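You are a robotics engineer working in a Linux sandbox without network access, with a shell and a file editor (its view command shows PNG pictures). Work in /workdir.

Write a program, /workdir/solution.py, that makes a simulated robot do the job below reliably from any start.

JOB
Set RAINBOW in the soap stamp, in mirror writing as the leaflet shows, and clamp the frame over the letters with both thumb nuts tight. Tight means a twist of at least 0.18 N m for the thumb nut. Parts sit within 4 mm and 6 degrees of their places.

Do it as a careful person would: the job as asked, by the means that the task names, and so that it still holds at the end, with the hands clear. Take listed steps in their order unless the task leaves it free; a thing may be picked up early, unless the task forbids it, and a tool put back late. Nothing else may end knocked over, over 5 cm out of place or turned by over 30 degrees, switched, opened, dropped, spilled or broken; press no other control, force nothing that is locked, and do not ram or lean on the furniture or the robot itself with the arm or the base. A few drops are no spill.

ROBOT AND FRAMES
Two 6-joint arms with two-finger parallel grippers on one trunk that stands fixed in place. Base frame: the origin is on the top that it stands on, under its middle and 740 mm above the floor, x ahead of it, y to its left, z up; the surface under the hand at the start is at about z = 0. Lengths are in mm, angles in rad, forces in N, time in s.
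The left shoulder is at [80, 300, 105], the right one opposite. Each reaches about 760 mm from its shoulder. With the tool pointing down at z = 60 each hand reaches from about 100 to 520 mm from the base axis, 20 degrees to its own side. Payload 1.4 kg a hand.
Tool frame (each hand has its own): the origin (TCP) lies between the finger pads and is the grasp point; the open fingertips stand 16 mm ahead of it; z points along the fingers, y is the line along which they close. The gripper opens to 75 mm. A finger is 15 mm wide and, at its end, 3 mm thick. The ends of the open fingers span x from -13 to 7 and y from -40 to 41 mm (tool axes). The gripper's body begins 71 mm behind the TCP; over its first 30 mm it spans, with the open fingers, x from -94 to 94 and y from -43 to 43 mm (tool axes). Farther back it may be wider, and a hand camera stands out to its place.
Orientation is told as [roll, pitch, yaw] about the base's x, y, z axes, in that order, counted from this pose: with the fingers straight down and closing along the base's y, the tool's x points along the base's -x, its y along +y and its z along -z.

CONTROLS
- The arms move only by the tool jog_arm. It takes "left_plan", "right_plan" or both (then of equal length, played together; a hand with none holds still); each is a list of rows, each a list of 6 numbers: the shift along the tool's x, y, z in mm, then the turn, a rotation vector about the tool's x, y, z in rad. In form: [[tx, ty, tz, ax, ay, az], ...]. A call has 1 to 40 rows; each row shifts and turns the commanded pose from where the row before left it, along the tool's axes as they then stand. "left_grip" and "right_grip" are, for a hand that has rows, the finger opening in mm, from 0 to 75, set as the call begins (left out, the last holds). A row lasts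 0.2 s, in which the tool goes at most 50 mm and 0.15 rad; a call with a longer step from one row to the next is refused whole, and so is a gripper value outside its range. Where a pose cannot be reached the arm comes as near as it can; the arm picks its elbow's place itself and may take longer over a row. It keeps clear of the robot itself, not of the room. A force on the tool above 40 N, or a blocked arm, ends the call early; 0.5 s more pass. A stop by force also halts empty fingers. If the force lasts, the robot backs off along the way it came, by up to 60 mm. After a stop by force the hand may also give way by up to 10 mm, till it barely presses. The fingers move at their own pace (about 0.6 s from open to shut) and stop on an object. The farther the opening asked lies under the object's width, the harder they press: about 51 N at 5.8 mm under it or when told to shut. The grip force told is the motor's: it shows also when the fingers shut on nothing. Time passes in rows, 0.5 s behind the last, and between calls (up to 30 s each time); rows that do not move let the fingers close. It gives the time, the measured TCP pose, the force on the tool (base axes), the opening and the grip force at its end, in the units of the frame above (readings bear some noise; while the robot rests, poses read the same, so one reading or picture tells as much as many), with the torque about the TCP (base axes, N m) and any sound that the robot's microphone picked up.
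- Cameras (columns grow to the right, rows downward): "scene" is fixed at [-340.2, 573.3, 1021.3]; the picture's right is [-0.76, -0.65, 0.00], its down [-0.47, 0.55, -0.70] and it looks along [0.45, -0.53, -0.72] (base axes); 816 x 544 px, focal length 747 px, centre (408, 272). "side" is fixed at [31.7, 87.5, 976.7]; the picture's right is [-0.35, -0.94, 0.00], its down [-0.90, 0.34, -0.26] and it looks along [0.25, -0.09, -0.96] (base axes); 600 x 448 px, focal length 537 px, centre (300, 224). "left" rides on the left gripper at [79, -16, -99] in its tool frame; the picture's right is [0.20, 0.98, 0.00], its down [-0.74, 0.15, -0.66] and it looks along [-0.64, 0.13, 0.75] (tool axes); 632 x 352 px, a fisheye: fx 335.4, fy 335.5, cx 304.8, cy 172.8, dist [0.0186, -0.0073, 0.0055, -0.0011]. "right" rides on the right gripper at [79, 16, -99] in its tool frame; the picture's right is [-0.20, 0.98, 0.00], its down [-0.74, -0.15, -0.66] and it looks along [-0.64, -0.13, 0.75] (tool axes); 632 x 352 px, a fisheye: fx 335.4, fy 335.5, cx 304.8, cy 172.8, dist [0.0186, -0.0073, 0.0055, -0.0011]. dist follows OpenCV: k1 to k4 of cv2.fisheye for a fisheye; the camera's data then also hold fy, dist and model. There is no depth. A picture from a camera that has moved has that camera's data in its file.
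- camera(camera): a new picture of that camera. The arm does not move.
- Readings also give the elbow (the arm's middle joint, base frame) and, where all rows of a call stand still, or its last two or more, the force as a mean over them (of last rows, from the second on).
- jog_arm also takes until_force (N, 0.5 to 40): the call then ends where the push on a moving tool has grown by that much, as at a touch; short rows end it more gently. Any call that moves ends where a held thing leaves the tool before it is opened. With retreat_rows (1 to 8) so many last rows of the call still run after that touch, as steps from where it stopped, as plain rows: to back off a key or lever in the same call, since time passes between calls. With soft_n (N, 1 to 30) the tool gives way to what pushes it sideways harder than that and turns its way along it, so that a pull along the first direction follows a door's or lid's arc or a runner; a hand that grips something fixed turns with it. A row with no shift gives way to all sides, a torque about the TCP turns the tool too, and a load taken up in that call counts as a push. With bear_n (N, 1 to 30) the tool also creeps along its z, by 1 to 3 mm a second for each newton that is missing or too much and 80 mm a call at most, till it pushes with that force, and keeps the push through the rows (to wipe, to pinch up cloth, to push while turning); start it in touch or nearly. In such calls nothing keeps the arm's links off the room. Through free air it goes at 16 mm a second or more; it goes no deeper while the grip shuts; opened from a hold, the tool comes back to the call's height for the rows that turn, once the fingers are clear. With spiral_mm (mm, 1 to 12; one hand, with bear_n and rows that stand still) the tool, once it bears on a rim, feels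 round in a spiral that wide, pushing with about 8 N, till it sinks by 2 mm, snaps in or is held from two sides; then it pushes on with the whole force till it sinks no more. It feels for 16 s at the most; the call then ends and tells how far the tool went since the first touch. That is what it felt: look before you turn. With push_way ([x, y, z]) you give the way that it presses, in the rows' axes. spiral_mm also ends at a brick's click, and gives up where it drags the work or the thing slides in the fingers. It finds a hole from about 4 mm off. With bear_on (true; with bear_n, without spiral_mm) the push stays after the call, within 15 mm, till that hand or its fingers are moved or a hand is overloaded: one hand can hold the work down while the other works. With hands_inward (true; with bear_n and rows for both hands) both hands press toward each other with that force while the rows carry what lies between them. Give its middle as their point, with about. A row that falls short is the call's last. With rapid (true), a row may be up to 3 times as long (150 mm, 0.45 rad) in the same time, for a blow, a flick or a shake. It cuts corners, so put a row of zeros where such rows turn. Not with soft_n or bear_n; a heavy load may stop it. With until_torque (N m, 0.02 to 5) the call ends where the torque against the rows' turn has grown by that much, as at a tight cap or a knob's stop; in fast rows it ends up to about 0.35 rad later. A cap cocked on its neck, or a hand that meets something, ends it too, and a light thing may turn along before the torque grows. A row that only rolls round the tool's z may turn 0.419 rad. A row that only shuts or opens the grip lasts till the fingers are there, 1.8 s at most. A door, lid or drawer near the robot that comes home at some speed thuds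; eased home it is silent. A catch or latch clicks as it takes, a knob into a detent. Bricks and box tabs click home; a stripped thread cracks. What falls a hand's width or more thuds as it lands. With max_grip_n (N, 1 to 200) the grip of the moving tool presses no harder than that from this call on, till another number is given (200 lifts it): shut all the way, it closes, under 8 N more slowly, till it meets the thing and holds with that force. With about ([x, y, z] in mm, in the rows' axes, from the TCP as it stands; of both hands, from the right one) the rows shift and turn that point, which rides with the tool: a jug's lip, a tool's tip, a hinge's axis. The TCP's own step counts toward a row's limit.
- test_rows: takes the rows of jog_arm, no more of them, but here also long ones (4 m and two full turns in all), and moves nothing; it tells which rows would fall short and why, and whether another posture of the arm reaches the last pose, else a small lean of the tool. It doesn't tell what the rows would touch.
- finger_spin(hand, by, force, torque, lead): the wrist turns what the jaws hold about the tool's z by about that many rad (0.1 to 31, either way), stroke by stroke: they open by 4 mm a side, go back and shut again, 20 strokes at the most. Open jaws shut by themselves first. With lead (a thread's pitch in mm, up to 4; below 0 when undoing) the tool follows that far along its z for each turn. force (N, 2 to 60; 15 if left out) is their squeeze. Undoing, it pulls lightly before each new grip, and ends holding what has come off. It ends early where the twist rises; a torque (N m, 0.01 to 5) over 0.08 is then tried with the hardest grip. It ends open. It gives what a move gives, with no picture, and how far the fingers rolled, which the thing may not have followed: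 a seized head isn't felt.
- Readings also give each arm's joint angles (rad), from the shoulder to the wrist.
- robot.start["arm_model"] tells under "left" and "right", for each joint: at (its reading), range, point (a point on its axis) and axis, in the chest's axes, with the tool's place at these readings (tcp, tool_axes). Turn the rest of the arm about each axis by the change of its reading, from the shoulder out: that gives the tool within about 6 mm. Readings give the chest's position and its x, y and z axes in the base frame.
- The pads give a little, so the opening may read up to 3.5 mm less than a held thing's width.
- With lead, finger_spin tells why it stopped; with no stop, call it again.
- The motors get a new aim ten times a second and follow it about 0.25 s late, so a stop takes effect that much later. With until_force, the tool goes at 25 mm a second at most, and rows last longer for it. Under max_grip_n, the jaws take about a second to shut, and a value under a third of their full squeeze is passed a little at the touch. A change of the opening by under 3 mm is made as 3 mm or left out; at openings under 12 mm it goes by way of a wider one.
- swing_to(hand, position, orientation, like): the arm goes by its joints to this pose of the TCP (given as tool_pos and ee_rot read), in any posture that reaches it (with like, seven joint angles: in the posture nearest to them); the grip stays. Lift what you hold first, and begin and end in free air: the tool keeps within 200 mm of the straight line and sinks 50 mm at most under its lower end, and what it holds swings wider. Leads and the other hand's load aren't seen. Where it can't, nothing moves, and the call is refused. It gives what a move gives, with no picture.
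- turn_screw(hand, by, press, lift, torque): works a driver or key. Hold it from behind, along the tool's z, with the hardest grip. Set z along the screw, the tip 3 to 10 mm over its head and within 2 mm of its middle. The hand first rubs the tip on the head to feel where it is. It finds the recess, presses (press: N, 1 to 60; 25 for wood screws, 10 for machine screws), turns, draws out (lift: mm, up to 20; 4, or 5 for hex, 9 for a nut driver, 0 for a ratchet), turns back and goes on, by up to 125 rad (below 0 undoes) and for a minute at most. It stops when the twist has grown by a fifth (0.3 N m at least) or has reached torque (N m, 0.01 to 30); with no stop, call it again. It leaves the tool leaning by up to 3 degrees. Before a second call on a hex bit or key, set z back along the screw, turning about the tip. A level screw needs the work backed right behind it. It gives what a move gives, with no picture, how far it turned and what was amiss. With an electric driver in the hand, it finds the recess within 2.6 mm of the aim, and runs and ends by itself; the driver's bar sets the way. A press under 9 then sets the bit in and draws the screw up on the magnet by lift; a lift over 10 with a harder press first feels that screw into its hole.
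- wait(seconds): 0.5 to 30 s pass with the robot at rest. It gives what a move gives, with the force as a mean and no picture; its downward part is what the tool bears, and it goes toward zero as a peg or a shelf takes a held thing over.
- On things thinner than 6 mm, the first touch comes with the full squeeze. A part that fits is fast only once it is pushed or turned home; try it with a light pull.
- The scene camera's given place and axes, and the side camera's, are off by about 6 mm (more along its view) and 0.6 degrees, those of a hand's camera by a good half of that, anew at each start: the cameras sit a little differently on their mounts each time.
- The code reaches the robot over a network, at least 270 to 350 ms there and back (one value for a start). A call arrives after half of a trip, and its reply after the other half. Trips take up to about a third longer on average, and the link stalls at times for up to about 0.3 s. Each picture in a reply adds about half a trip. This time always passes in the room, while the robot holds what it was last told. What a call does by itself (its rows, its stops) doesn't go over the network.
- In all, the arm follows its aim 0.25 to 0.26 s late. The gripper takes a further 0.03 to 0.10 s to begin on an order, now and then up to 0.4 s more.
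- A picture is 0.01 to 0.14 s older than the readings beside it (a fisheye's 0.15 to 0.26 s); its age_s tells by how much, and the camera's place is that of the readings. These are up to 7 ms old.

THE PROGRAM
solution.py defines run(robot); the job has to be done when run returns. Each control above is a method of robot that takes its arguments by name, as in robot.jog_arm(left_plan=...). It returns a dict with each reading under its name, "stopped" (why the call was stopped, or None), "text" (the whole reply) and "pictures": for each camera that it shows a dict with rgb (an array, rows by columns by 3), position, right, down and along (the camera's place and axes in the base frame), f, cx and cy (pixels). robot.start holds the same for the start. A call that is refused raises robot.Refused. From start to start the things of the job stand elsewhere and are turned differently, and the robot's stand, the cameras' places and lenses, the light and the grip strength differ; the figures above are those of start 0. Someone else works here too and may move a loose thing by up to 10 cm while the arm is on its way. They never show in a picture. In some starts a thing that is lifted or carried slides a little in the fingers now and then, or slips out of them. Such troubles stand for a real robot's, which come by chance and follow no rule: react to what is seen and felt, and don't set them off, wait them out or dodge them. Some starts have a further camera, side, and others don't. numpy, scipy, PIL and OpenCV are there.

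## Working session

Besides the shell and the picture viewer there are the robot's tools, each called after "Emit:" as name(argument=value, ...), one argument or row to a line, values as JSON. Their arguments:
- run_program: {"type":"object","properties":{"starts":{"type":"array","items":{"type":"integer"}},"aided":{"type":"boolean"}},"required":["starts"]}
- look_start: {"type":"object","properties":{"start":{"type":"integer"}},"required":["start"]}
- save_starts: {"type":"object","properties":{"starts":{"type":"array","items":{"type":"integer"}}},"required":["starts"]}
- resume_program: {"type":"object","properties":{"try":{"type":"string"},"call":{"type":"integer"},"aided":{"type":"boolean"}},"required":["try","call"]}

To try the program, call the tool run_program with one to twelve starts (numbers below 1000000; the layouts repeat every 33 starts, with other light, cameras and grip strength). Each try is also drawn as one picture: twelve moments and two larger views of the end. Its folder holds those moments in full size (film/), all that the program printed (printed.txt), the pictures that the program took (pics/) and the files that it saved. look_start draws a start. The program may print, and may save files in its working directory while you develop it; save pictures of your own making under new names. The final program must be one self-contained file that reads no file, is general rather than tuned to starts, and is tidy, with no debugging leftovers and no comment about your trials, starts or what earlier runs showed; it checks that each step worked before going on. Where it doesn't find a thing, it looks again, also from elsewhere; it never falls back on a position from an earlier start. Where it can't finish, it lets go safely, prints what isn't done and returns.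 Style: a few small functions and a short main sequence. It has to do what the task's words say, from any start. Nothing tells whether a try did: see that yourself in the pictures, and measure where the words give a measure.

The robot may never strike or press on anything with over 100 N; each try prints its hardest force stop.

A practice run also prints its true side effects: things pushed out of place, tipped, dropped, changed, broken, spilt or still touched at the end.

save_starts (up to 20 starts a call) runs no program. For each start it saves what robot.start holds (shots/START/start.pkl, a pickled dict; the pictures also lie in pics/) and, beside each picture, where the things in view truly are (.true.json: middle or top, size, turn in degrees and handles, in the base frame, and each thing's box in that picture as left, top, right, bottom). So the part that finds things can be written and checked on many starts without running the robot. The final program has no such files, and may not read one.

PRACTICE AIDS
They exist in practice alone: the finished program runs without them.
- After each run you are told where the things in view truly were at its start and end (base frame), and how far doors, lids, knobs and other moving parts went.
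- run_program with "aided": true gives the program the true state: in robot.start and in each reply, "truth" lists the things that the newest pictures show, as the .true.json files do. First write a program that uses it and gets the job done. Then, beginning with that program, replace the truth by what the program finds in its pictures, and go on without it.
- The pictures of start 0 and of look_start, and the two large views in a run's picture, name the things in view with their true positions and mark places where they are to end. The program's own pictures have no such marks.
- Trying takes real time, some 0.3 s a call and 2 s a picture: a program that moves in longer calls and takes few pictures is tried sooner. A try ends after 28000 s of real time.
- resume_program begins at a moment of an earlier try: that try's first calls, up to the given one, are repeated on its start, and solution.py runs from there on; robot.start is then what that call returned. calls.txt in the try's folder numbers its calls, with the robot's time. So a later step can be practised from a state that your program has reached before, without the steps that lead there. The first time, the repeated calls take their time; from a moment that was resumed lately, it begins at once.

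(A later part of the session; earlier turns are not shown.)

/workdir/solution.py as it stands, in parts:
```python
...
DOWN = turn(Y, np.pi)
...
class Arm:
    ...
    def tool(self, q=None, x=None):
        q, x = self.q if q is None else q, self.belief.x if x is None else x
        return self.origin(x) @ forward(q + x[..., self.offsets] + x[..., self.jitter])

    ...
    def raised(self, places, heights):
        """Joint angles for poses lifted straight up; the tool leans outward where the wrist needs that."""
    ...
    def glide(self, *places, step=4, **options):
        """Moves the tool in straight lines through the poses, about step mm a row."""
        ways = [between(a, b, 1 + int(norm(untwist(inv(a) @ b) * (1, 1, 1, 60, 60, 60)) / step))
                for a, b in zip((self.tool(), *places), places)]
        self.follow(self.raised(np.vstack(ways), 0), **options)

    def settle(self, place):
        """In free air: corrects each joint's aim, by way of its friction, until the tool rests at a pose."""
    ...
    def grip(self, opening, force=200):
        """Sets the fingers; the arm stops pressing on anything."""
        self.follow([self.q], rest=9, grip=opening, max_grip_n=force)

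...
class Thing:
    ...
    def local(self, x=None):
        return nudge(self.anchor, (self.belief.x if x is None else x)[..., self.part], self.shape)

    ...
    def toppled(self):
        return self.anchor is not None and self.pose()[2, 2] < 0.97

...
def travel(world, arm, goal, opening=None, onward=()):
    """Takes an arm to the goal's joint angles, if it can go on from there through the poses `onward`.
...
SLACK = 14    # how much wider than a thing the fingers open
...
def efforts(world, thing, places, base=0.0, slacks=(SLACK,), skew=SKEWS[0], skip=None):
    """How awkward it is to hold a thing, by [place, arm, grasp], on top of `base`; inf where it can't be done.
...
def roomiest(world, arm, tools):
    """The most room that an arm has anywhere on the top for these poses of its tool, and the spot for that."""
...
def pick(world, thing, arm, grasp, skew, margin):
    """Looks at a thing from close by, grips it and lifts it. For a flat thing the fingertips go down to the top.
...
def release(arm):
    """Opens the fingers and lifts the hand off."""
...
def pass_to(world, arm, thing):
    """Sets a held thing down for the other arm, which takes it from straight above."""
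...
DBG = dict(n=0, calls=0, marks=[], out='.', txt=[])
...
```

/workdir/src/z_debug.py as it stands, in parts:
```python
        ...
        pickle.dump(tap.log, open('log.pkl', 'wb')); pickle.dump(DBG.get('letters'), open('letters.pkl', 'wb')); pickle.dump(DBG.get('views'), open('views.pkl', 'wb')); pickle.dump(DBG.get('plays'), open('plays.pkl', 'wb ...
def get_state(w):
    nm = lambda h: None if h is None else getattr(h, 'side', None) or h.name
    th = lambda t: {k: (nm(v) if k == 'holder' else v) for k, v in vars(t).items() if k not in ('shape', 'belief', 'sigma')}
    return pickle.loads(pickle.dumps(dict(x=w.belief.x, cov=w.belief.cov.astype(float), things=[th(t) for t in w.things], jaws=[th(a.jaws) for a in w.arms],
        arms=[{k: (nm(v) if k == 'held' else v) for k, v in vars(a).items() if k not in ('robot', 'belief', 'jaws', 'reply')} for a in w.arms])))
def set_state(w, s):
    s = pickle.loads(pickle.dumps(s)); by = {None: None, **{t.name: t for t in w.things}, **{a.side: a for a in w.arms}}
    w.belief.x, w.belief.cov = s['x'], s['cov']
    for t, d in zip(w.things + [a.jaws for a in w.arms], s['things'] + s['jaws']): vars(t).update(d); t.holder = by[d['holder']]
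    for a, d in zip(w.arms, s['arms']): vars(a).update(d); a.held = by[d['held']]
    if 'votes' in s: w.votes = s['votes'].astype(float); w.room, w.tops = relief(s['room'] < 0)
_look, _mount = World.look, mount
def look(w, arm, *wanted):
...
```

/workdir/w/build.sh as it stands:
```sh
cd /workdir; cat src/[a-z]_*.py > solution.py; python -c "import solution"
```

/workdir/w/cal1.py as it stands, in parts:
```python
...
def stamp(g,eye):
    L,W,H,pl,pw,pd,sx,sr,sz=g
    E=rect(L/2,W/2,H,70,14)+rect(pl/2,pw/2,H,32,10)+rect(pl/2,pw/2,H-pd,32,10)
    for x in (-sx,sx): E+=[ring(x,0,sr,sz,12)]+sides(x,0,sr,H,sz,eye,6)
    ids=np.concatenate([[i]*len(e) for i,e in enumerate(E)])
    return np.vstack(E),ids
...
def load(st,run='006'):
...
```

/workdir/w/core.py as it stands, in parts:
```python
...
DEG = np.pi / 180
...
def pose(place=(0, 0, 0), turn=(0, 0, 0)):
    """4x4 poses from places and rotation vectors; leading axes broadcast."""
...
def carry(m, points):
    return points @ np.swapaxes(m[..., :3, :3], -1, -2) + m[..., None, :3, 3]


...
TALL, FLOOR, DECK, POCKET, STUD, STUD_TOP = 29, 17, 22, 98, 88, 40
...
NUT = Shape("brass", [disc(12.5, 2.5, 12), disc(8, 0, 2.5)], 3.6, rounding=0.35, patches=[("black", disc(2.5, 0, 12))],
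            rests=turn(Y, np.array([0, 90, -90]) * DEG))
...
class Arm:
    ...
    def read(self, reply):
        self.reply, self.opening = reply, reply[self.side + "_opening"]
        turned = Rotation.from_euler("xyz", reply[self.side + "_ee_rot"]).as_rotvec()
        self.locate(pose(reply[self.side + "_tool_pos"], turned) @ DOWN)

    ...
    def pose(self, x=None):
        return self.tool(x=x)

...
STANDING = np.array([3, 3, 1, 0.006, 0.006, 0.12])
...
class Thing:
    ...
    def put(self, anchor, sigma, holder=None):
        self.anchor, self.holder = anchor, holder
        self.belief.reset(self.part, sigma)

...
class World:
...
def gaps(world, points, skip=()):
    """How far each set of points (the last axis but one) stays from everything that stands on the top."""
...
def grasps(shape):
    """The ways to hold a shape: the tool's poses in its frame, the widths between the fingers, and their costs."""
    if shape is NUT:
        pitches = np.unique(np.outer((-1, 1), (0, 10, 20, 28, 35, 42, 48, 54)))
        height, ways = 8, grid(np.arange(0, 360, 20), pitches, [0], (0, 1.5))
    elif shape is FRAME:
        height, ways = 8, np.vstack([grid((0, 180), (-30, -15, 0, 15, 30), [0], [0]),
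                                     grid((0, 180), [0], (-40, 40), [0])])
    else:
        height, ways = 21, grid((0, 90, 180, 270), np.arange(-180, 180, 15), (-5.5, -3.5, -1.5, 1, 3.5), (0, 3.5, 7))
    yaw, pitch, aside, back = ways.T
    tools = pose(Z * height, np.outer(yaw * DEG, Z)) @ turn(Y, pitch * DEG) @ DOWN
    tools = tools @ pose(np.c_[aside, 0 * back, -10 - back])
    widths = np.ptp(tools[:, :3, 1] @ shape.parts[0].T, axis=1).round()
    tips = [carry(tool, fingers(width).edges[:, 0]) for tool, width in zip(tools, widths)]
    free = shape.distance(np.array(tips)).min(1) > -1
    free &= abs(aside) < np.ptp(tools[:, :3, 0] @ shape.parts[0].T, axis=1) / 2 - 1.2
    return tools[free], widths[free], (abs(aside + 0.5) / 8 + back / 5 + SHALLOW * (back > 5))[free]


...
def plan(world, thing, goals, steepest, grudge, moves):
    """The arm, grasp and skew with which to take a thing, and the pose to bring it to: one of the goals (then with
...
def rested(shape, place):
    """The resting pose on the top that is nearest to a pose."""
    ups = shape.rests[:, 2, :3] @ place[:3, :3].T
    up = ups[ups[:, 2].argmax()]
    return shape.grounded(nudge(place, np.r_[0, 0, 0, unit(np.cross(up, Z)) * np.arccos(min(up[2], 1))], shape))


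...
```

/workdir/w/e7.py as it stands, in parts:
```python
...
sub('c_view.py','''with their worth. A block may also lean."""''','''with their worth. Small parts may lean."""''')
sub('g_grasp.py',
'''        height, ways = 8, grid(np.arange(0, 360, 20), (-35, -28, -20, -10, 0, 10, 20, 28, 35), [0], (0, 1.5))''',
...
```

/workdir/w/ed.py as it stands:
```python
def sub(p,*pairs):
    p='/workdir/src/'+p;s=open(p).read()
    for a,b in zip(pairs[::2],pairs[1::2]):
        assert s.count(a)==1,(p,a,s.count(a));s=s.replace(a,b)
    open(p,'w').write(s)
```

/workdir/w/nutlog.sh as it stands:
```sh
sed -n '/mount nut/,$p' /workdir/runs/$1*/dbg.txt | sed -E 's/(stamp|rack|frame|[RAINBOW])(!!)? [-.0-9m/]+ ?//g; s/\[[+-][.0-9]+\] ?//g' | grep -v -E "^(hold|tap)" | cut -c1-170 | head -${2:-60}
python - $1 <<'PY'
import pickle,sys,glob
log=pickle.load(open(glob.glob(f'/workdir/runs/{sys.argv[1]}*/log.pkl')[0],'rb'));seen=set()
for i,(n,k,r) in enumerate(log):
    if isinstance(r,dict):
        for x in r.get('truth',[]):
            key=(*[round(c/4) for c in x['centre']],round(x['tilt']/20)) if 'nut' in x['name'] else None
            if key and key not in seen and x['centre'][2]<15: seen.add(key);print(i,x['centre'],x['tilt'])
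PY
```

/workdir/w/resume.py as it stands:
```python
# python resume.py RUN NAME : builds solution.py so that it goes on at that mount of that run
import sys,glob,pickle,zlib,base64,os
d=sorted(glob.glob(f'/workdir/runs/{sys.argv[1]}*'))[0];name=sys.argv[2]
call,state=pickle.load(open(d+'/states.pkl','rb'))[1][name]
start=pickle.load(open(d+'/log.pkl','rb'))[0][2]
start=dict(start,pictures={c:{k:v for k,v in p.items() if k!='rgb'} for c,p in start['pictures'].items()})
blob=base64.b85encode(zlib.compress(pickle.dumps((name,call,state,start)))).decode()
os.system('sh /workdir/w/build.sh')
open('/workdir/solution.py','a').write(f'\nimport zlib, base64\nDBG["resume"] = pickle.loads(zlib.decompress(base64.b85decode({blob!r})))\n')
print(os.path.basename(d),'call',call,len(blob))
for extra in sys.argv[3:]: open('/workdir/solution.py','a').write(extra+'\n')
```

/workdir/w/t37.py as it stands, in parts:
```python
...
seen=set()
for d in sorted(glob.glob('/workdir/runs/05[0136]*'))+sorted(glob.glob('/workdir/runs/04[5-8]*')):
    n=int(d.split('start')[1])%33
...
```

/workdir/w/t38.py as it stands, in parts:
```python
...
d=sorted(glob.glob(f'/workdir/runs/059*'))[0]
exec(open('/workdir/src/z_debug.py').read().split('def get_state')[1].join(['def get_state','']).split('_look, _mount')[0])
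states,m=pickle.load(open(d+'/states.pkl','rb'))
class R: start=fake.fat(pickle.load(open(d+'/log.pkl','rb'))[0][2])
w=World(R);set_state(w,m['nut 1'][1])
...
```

```bash
cd /workdir/w; export OMP_NUM_THREADS=1; python - <<'EOF'
from ed import sub
sub('g_grasp.py','(0, 10, 20, 28, 35, 42, 48, 54)','(0, 10, 20, 28, 35, 42, 48, 54, 65, 90, 110)')
EOF
cat > t39.py <<'EOF'
# nut on its rim anywhere: how many moves does the planner need
from lib import *
import core,fake
exec(open('/workdir/src/z_debug.py').read().split('def get_state')[1].join(['def get_state','']).split('_look, _mount')[0])
core.note=lambda *a,**k: None
rng=np.random.default_rng(int(sys.argv[1]))
ds=[d for d in sorted(glob.glob('/workdir/runs/05[0136]*')) if 'nut 1' in (pickle.load(open(d+'/states.pkl','rb'))[1] or {})]
for it in range(int(sys.argv[2])):
    d=ds[rng.integers(len(ds))]
    m=pickle.load(open(d+'/states.pkl','rb'))[1]
    class R: start=fake.fat(pickle.load(open(d+'/log.pkl','rb'))[0][2])
    w=World(R);set_state(w,m['nut 1'][1]);t=w.nuts[0]
    while True:
        p=pose((rng.uniform(150,420),rng.uniform(-280,280),0),rng.uniform(0,6.28)*Z)@NUT.rests[1]
        if gaps(w,carry(p,NUT.corners)[None],[t])[0]>12: break
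    t.put(p,STANDING);t0=time.time();out=[]
    goals=w.stamp.pose()@pose((STUD, 0, 37), np.outer(np.arange(0, 360, 20) * DEG, Z))
    for moves in range(6):
        try: arm,g,skew,place,direct=plan(w,t,goals,3*DEG,np.zeros((2,len(grasps(NUT)[0]))),moves)
        except Trouble as e: out.append('NO WAY');break
        pitch=np.degrees(np.arccos(-grasps(NUT)[0][g][2,2]))
        out.append(f"{arm.side[0]}{pitch:.0f}>"+('goal' if direct else f"{np.degrees(np.arccos(place[2,2])):.0f}"))
        if direct: break
        t.put(rested(NUT,place),STANDING)
    print(int(d.split('start')[1])%33,p[:2,3].round(),p[:2,2].round(1),out,round(time.time()-t0),flush=True)
EOF
(timeout 300 python t39.py 1 14 > a1.txt 2>&1 &) ; timeout 300 python t39.py 2 14 > a2.txt 2>&1; sleep 5; cat a1.txt a2.txt
```

```text
/workdir/w/t39.py:21: RuntimeWarning: invalid value encountered in arccos
  pitch=np.degrees(np.arccos(-grasps(NUT)[0][g][2,2]))
11 [353.  21.] [-0.5  0.9] ['l48>15', 'lnan>goal'] 6
12 [ 363. -110.] [-1.   0.3] ['r90>90', 'r54>15', 'r0>goal'] 8
7 [415. 259.] [-0.2 -1. ] ['l54>15', 'r0>goal'] 5
14 [412.   9.] [0.7 0.7] ['l90>90', 'l54>15', 'r0>goal'] 9
7 [360.  63.] [ 0.9 -0.5] ['l90>90', 'l54>15', 'r0>goal'] 10
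7 [161.  16.] [-1.   0.3] ['r90>90', 'l42>15', 'l0>goal'] 9
4 [323. 197.] [-0.8 -0.5] ['l54>15', 'r0>goal'] 4
5 [371. 103.] [ 0.2 -1. ] ['r42>15', 'rnan>goal'] 5
31 [ 367. -173.] [0.9 0.5] ['r90>90', 'l42>15', 'r0>goal'] 9
18 [381. 202.] [ 0.7 -0.7] ['l90>90', 'r42>15', 'r0>goal'] 9
1 [344. 188.] [-0.2  1. ] ['l48>15', 'l0>goal'] 4
11 [373. 216.] [-0.5 -0.8] ['l54>15', 'l0>goal'] 5
27 [ 357. -161.] [ 0.5 -0.9] ['r90>90', 'l48>15', 'r0>goal'] 9
24 [167. 182.] [0.5 0.9] ['l54>15', 'r0>goal'] 5
29 [231. 176.] [0.8 0.5] ['l54>15', 'r0>goal'] 6
27 [ 165. -126.] [-0.6 -0.8] ['l90>90', 'l54>15', 'l0>goal'] 9
/workdir/w/t39.py:21: RuntimeWarning: invalid value encountered in arccos
  pitch=np.degrees(np.arccos(-grasps(NUT)[0][g][2,2]))
28 [191. -38.] [-0.5 -0.9] ['l90>90', 'r42>15', 'rnan>goal'] 9
15 [264.  75.] [ 1.  -0.2] ['l90>90', 'r48>15', 'r0>goal'] 9
30 [288. 219.] [ 0.2 -1. ] ['l54>15', 'r0>goal'] 4
2 [236. 238.] [-1.   0.2] ['l90>90', 'l42>15', 'r0>goal'] 10
17 [ 179. -221.] [0.3 1. ] ['l54>15', 'l0>goal'] 5
21 [389. 101.] [ 0.6 -0.8] ['l90>90', 'l42>15', 'r0>goal'] 9
19 [383. -35.] [ 0.8 -0.6] ['r90>90', 'l54>15', 'l0>goal'] 9
11 [316. 184.] [-1.  0.] ['l90>90', 'l54>15', 'l0>goal'] 9
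9 [ 177. -258.] [-0.3 -1. ] ['r90>90', 'r42>15', 'r0>goal'] 8
21 [273. 223.] [ 0.5 -0.9] ['r48>15', 'r0>goal'] 5
8 [413.  52.] [ 0.1 -1. ] ['l90>90', 'l42>15', 'r0>goal'] 6
6 [199.  58.] [0.8 0.6] ['l54>15', 'r0>goal'] 3
```

```bash
cd /workdir/w; grep -n -i "left the tool\|stopped" ../runs/059_start204/calls.txt | cut -c1-200; wc -l ../runs/059_start204/calls.txt; sed -n '490,505p' ../runs/059_start204/calls.txt | cut -c1-150
```

```text
537 ../runs/059_start204/calls.txt
490 1315.7 s test_rows
491 1319.7 s jog_arm
492 1321.1 s jog_arm
493 1322.5 s jog_arm
494 1324.2 s jog_arm
495 1325.6 s jog_arm
496 1327.6 s jog_arm
497 1330.5 s jog_arm
498 1332.9 s jog_arm
499 1336.1 s jog_arm
500 1339.0 s jog_arm
501 1340.4 s jog_arm
502 1341.4 s swing_to
503 1341.8 s test_rows
504 1345.6 s jog_arm
505 1345.9 s camera
```

```bash
cd /workdir/w; python resume.py 056_start204 "nut 1" "DBG['resync']=1" "STEPS['tightening the nuts']=lambda w:None"
```

```text
056_start204 call 304 239582
```

Emit:
resume_program(
  try="059_start204",
  call=505,
  aided=true,
)

```text
start 204: the program ran to its end; ended at 2166 s after 329 calls; force stops 0; side effects: none; picture: runs/060_start204/film.png
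truly, at the start (base frame, mm): red letter block middle [314.0, -248.0, 15.0], turned -68.0 degrees; orange letter block middle [79.0, 53.0, 15.0], turned -126.0 degrees; yellow letter block middle [207.0, 122.0, 15.0], turned -120.0 degrees; green letter block middle [382.0, -90.0, 15.0], turned 80.0 degrees; teal letter block middle [385.0, 33.0, 15.0], turned 146.0 degrees; blue letter block middle [379.0, -232.0, 15.0], turned 88.0 degrees; purple letter block middle [366.0, 113.0, 15.0], turned -134.0 degrees; clamp frame middle [318.0, -299.0, 4.0], turned -2.0 degrees; thumb nut middle [387.0, -42.0, 6.0], turned 58.0 degrees; thumb nut middle [156.0, 137.0, 6.0], turned 15.0 degrees; red soap arch middle [298.0, -392.0, 27.0], turned -86.0 degrees; green soap arch middle [213.0, -408.0, 17.0], turned -94.0 degrees; letter rack middle [315.0, -90.0, 6.0], turned -90.0 degrees; yellow soap arch middle [355.0, -550.0, 20.0], turned -93.0 degrees; rainbow leaflet middle [529.0, -550.0, 133.0], turned -90.0 degrees; stamp leaflet middle [537.0, 35.0, 133.0], turned -90.0 degrees
truly, at the end (base frame, mm): red letter block middle [217.0, -132.0, 31.0], turned -90.0 degrees; orange letter block middle [217.0, -119.0, 31.0], turned -90.0 degrees; yellow letter block middle [217.0, -107.0, 31.0], turned -90.0 degrees; green letter block middle [217.0, -95.0, 31.0], turned 90.0 degrees; teal letter block middle [217.0, -81.0, 31.0], turned -90.0 degrees; blue letter block middle [217.0, -68.0, 31.0], turned 90.0 degrees; purple letter block middle [217.0, -52.0, 31.0], turned -90.0 degrees; clamp frame middle [217.0, -91.0, 27.0], turned 90.0 degrees; thumb nut middle [217.0, -178.0, 43.0], turned -77.0 degrees; thumb nut middle [217.0, -2.0, 43.0], turned 4.0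 degrees; rainbow mould middle [240.0, -550.0, 20.0], turned -90.0 degrees; green soap arch middle [213.0, -408.0, 17.0], turned -94.0 degrees; red soap arch middle [298.0, -392.0, 27.0], turned -86.0 degrees; yellow soap arch middle [355.0, -550.0, 20.0], turned -93.0 degrees; blue soap arch middle [215.0, -690.0, 13.0], turned -85.0 degrees; orange soap arch middle [300.0, -705.0, 24.0], turned -87.0 degrees
Trying again: nut 1 is not where it was.
Trying again: a nut was upside down.
RAINBOW is set and clamped.
cpu 32 MB 233
```

```bash
cd /workdir/w; sh nutlog.sh 060 70
```

```text
==== mount nut 1 at call 307
plan nut 1 right 524 direct cost=2.1 skew=0 direct=2.1 least=1.6 tool=[[-0.0, -0.0, -1.0], [0.0, 0.0, 18.0]]
#0 c313 look r [387. -41.  72.] ['nut 1']: nut 1!! .00m.00/1/.00/0 ?nut 1[223,-100]L.45
trouble nut 1 is not where it was
#1 c320 look l [382. -40. 114.] ['nut 1']: 
#2 c327 look r [388. -40.  83.] ['nut 1']: 
#3 c334 look l [386. -41. 112.] ['nut 1']: ?nut 1[338,194].72 nut 1 .57m.64/1/.90/3
plan nut 1 left 608 [140.  75.   0.] cost=4.3 skew=0 direct=inf least=1.6 tool=[[0.0, -0.0, -1.0], [-0.0, 0.0, 18.0]]
#4 c337 look l [341. 197.  73.] ['nut 1']: nut 1 .84m.77/1/.80/2 nut 2 .78m.73/1/.85/1
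grip nut 1 [-0.38 -0.02  0.76 -0.    0.    0.  ] [0.7, -1.3, 7.7]
#5 c349 look l [137.  76.  50.] ['nut 1']: nut 1 .66m.64/.98/.90/2 nut 2 .91m.82/1/.87/3
#6 c353 look l [143.  83.  69.] ['nut 1']: nut 1 .84m.78/1/.81/1 nut 2 .95m.83/1/.86/1
plan nut 1 right 104 direct cost=1.8 skew=0 direct=1.8 least=1.6 tool=[[0.0, 0.0, -1.0], [-0.0, -0.0, 18.0]]
#7 c360 look r [139.  78.  74.] ['nut 1']: nut 1 .92m.77/1/.82/1 nut 2 .79m.74/1/.82/1
grip nut 1 [ 0.53 -0.25 -0.44 -0.    0.   -0.  ] [1.2, -2.2, 7.8]
#8 c373 look r [ 216. -178.   87.] ['nut 1', 'stamp', 'frame']: nut 1 .60m.59/.90/.94/5 
#9 c375 look r [ 214. -178.   65.] ['nut 1', 'stamp', 'frame']: nut 1 .65m.61/.91/.94/0 
#10 c465 look r [ 213. -178.   87.] ['nut 1', 'stamp', 'frame']: nut 1 .63m.59/.90/.68/3 
#11 c467 look r [ 216. -178.   66.] ['nut 1', 'stamp', 'frame']: nut 1 .70m.64/.90/.79/0 
borne 2.1 -6.3 [0.1, -0.1, 4.4]
turn over [(4.2, array([190., 100.])), (15.6, array([330., 200.]))]
#12 c487 look r [141.  75.  54.] ['nut 1']: nut 1 .57m.54/.90/.56/1 nut 2 .75m.58/.49/.71/2
#13 c491 look r [146.  73.  70.] ['nut 1']: nut 1 .89m.77/1/.78/1 nut 2 .77m.67/.74/.80/3
#14 c498 look l [143.  74.  74.] ['nut 1']: nut 1 .79m.75/1/.91/1 nut 2 .99m.64/.42/.94/1
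grip nut 1 [ 0.07  0.66  2.05 -0.    0.   -0.  ] [0.0, -0.7, 7.9]
rolling 24.0 [-3.36  0.62 -4.86 -0.01 -0.01 -0.01] [-1.3, 1.3, 3.2]
rolled 23.8 [ 5.15 -0.58 -4.55 -0.01  0.02  0.01] [0.6, -1.3, 5.7]
rolling 24.6 [ 1.14 -0.4   0.87 -0.   -0.   -0.01] [0.8, 0.2, 4.5]
rolled 24.6 [ 2.46 -1.15 -1.85  0.    0.01  0.01] [0.4, -0.6, 5.7]
trouble a nut was upside down
#15 c539 look l [329. 202. 116.] ['nut 1']: ?nut 1[327,194].82 nut 1 .90m.81/1/.82/1
plan nut 1 left 146 [140.  75.   0.] cost=6.2 skew=0 direct=inf least=1.6 tool=[[0.0, 0.0, -1.0], [-0.0, -0.0, 18.0]]
#16 c542 look l [327. 195.  73.] ['nut 1']: nut 1 .84m.74/1/.77/0 nut 2 .84m.72/.90/.82/1
grip nut 1 [-0.7   1.03  0.81 -0.   -0.    0.  ] [1.3, 0.1, 7.0]
#17 c554 look l [140.  77.  50.] ['nut 1']: nut 1 .72m.66/.96/.89/2 nut 2 .93m.82/1/.85/0
#18 c558 look l [134.  77.  67.] ['nut 1']: nut 1 .81m.72/1/.75/0 nut 2 .91m.82/1/.87/2
plan nut 1 right 398 direct cost=1.9 skew=0 direct=1.9 least=1.6 tool=[[-0.0, 0.0, -1.0], [0.0, -0.0, 18.0]]
#19 c565 look r [138.  78.  74.] ['nut 1']: nut 1 .92m.76/1/.71/0 nut 2 .77m.67/.71/.96/0
grip nut 1 [-0.86 -0.15 -0.76  0.   -0.    0.  ] [1.8, 3.1, 7.9]
#20 c575 look r [ 215. -178.   86.] ['nut 1', 'stamp', 'frame']: nut 1 .82m.71/.93/.93/3 
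#21 c577 look r [ 217. -178.   64.] ['nut 1', 'stamp', 'frame']: nut 1 .82m.71/.93/.89/0 
borne 3.6 0.7 [1.8, -1.5, 15.0]
#22 c590 look r [ 216. -179.   99.] ['nut 1', 'stamp']: nut 1 .87m.77/1/.70/4
after nut 1 True [-0.51 -0.09  0.56  0.03  0.02  0.  ]
==== mount nut 2 at call 590
plan nut 2 left 146 direct cost=1.8 skew=0 direct=1.8 least=1.6 tool=[[0.0, 0.0, -1.0], [-0.0, -0.0, 18.0]]
#23 c596 look l [156. 138.  74.] ['nut 2']: nut 2 .84m.74/1/.66/0
grip nut 2 [ 0.59  0.35  0.7  -0.   -0.    0.  ] [1.1, 1.9, 10.3]
#24 c607 look l [213.  -1.  86.] ['nut 2', 'stamp', 'frame']: nut 2 .57m.58/.93/.75/3 
#25 c609 look l [214.  -1.  65.] ['nut 2', 'stamp', 'frame']: nut 2 .73m.67/.93/.80/0 
borne 4.2 0.8 [2.3, -5.5, 11.9]
#26 c630 look l [215.  -0.  99.] ['nut 2', 'stamp']: nut 2 .76m.72/1/.62/0
after nut 2 True [-0.23  0.28  0.11  0.01 -0.   -0.  ]
0 [387.0, -42.0, 6.0] 0
0 [156.0, 137.0, 6.0] 0
305 [339.0, 197.0, 6.0] 180
345 [338.0, 197.0, 6.0] 180
350 [142.0, 76.0, 6.0] 178
509 [331.0, 199.0, 6.0] 180
518 [334.0, 199.0, 14.0] 121
520 [332.0, 203.0, 14.0] 104
525 [336.0, 199.0, 12.0] 90
531 [331.0, 200.0, 13.0] 90
534 [331.0, 198.0, 10.0] 27
535 [329.0, 193.0, 6.0] 0
555 [140.0, 77.0, 6.0] 2
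```

```bash
cd /workdir/w; cat > hook_rim.py <<'EOF'
import inspect as _insp
_src = open('solution.py').read() if os.path.exists('solution.py') else None
def half_roll(world, nut):
    at = lambda lean, height: pose(height * Z, lean * DEG * Y) @ DOWN @ pose(-10 * Z)
    swing = np.array([at(0, 8), at(-42, 7), at(38, 12)])
    room, spot, arm = max([(*roomiest(world, arm, swing), arm) for arm in world.arms], key=lambda o: o[0] + 4 * (o[2] is nut.holder))
    if arm is not nut.holder: pass_to(world, arm, nut)
    flat = spot @ at(0, 4.5) @ pose(-nut.local()[:3, 3] * (1, 1, 0))
    travel(world, arm, arm.raised(flat, 35), onward=spot @ swing); arm.glide(flat)
    back, start, ahead, end = -42, 5, 38, 11
    arm.grip(25 + SLACK); arm.glide(pose(5 * Z) @ arm.tool(), spot @ at(back, start + 5)); arm.settle(spot @ at(back, start + 5))
    arm.glide(spot @ at(back, start), step=2); arm.grip(0, 40)
    arm.glide(spot @ at(back, 20), spot @ at(ahead, 20)); arm.settle(spot @ at(ahead, 17)); arm.glide(spot @ at(ahead, end), step=2)
    release(arm)
def _hook(w, nut):
    nut = w.nuts[1]
    straight = np.where(grasps(NUT)[0][:, 2, 2] < -0.99, 0, np.inf)
    e = efforts(w, nut, nut.pose()[None], straight)[0, 1]
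    pick(w, nut, w.arms[1], e.argmin(), 0, 0); half_roll(w, nut)
_plan = plan
def plan(world, thing, goals, steepest, grudge, moves):
    if thing.toppled() and not DBG.get('forced'):
        DBG['forced'] = 1; grudge = grudge + 1000 * (grasps(NUT)[0][:, 2, 2] < -0.1)
    return _plan(world, thing, goals, steepest, grudge, moves)
DBG['hook'] = _hook
EOF
python resume.py 056_start204 "nut 2" "STEPS['tightening the nuts']=lambda w:None" "$(cat hook_rim.py)"
```

```text
056_start204 call 337 240142
```

Emit:
resume_program(
  try="056_start204",
  call=337,
  aided=true,
)

```text
start 204: the program ran to its end; ended at 1167 s after 103 calls; force stops 0; side effects: none; picture: runs/061_start204/film.png
truly, at the start (base frame, mm): red letter block middle [314.0, -248.0, 15.0], turned -68.0 degrees; orange letter block middle [79.0, 53.0, 15.0], turned -126.0 degrees; yellow letter block middle [207.0, 122.0, 15.0], turned -120.0 degrees; green letter block middle [382.0, -90.0, 15.0], turned 80.0 degrees; teal letter block middle [385.0, 33.0, 15.0], turned 146.0 degrees; blue letter block middle [379.0, -232.0, 15.0], turned 88.0 degrees; purple letter block middle [366.0, 113.0, 15.0], turned -134.0 degrees; clamp frame middle [318.0, -299.0, 4.0], turned -2.0 degrees; thumb nut middle [387.0, -42.0, 6.0], turned 58.0 degrees; thumb nut middle [156.0, 137.0, 6.0], turned 15.0 degrees; red soap arch middle [298.0, -392.0, 27.0], turned -86.0 degrees; green soap arch middle [213.0, -408.0, 17.0], turned -94.0 degrees; letter rack middle [315.0, -90.0, 6.0], turned -90.0 degrees; yellow soap arch middle [355.0, -550.0, 20.0], turned -93.0 degrees; rainbow leaflet middle [529.0, -550.0, 133.0], turned -90.0 degrees; stamp leaflet middle [537.0,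 35.0, 133.0], turned -90.0 degrees
truly, at the end (base frame, mm): red letter block middle [217.0, -132.0, 31.0], turned -90.0 degrees; orange letter block middle [216.0, -119.0, 31.0], turned -90.0 degrees; yellow letter block middle [216.0, -107.0, 31.0], turned -90.0 degrees; green letter block middle [216.0, -95.0, 31.0], turned 90.0 degrees; teal letter block middle [216.0, -81.0, 31.0], turned -90.0 degrees; blue letter block middle [216.0, -68.0, 31.0], turned 90.0 degrees; purple letter block middle [216.0, -52.0, 31.0], turned -90.0 degrees; clamp frame middle [216.0, -90.0, 27.0], turned 90.0 degrees; thumb nut middle [217.0, -178.0, 43.0], turned -34.0 degrees; thumb nut middle [216.0, -2.0, 43.0], turned -115.0 degrees; green soap arch middle [213.0, -408.0, 17.0], turned -94.0 degrees; rainbow mould middle [240.0, -550.0, 20.0], turned -90.0 degrees; red soap arch middle [298.0, -392.0, 27.0], turned -86.0 degrees; yellow soap arch middle [355.0, -550.0, 20.0], turned -93.0 degrees; blue soap arch middle [215.0, -690.0, 13.0], turned -85.0 degrees; orange soap arch middle [300.0, -705.0, 24.0], turned -87.0 degrees
RAINBOW is set and clamped.
cpu 23 MB 216
```

```bash
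cd /workdir/w; sed -E 's/(stamp|rack|frame|[RAINBOW])(!!)? [-.0-9m/]+ ?//g; s/\[[+-][.0-9]+\] ?//g' ../runs/061*/dbg.txt | grep -v -E "^(hold|tap)" | cut -c1-170 | head -30; sh nutlog.sh 061 0
```

```text
#0 c343 look l [156. 139.  75.] ['nut 2']: nut 2 .85m.74/1/.82/1
grip nut 2 [ 0.22 -0.11  0.19 -0.   -0.    0.  ] [-0.6, 0.4, 9.5]
==== mount nut 2 at call 368
#1 c371 look l [330. 202. 114.] ['nut 2']: ?nut 2[328,208]L.81 nut 2 .78m.73/1/.83/1
plan nut 2 left 416 [335.  75.  12.] cost=13.1 skew=0 direct=inf least=1.6 tool=[[1.0, -0.0, -0.0], [-10.0, 0.0, 8.0]]
#2 c374 look l [328. 201.  77.] ['nut 2']: nut 2 .69m.69/1/.82/0 ?nut 2[328,208]L.72 ?nut 2[327,205].61 ?nut 2[324,203]L.57
grip nut 2 [ 0.22 -0.22 -1.62 -0.    0.    0.  ] [0.3, 0.9, -2.9]
#3 c385 look l [334.  85.  58.] ['nut 2']: nut 2 .63m.63/.96/.93/0 
#4 c389 look l [334.  85.  72.] ['nut 2']: nut 2 .80m.74/1/.88/0 ?nut 2[334,91]L.74 ?nut 2[333,91]L.71 ?nut 2[334,86]L.68 ?nut 2[333,80].61 ?nut 2[317,-83]L.52 ?nut 2[319
plan nut 2 left 408 [185. 150.   2.] cost=9.7 skew=0 direct=inf least=1.6 tool=[[0.7, -0.0, -0.7], [-6.7, 0.0, 15.4]]
#5 c393 look l [334. 134.  56.] ['nut 2']: nut 2 .55m.60/1/.87/1 ?nut 2[335,73]L.68 ?nut 2[333,77]L.63 ?nut 2[332,72]L.56 ?nut 2[335,76].49 ?nut 2[322,48]L.48 ?nut 2[337,
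grip nut 2 [-0.84  0.2  -1.36 -0.   -0.   -0.  ] [1.4, 0.0, -1.3]
#6 c403 look l [191. 150.  54.] ['nut 2']: nut 2 .92m.78/.97/1/3
#7 c407 look l [187. 152.  71.] ['nut 2']: nut 2 .97m.82/1/.78/2
plan nut 2 left 314 direct cost=1.7 skew=0 direct=1.7 least=1.6 tool=[[-0.0, 0.0, -1.0], [0.0, -0.0, 18.0]]
#8 c410 look l [189. 152.  74.] ['nut 2']: nut 2 .88m.76/1/.78/1
grip nut 2 [1.16 0.04 0.25 0.   0.   0.  ] [0.2, 0.8, 8.3]
#9 c420 look l [215.   2.  86.] ['nut 2', 'stamp', 'frame']: nut 2 .61m.61/.97/.91/0 
#10 c422 look l [216.  -1.  65.] ['nut 2', 'stamp', 'frame']: nut 2 .68m.64/.97/.85/0 
borne 3.2 0.2 [1.5, -1.5, 9.9]
#11 c437 look l [214.  -1.  96.] ['nut 2', 'stamp']: nut 2 .84m.76/1/.70/1
after nut 2 True [-0.47 -0.48  0.27 -0.01 -0.02  0.  ]
0 [387.0, -42.0, 6.0] 0
0 [156.0, 137.0, 6.0] 0
353 [331.0, 200.0, 6.0] 0
361 [330.0, 200.0, 6.0] 0
366 [333.0, 203.0, 13.0] 80
367 [328.0, 202.0, 12.0] 90
386 [334.0, 81.0, 12.0] 89
404 [188.0, 151.0, 8.0] 22
405 [192.0, 153.0, 6.0] 0
```

```bash
cd /workdir/w; python final.py; cat final.py | head -30; cd ..; wc -l solution.py; awk 'length>120' solution.py | wc -l; grep -n "note(\|DBG\|truth\|pickle\|open(" solution.py; python -m pyflakes solution.py 2>&1 | head; python -c "import ast;ast.parse(open('solution.py').read())"; cp solution.py w/sol_062.py; cp -r src w/src_062
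```

```text
1701 lines
# builds the final solution.py: no debug part, no note() statements
import ast,glob,sys
src=''.join(open(f).read() for f in sorted(glob.glob('/workdir/src/[a-y]_*.py')))
lines=src.split('\n');drop=set()
for n in ast.walk(ast.parse(src)):
    if isinstance(n,ast.Expr) and isinstance(n.value,ast.Call) and getattr(n.value.func,'id','')=='note':
        drop|=set(range(n.lineno-1,n.end_lineno))
out='\n'.join(l for i,l in enumerate(lines) if i not in drop)
ast.parse(out);assert 'note(' not in out and 'truth' not in out
open(sys.argv[1] if len(sys.argv)>1 else '/workdir/solution.py','w').write(out)
print(len(out.split('\n')),'lines')
1700 solution.py
0
python3.13: No module named pyflakes
```

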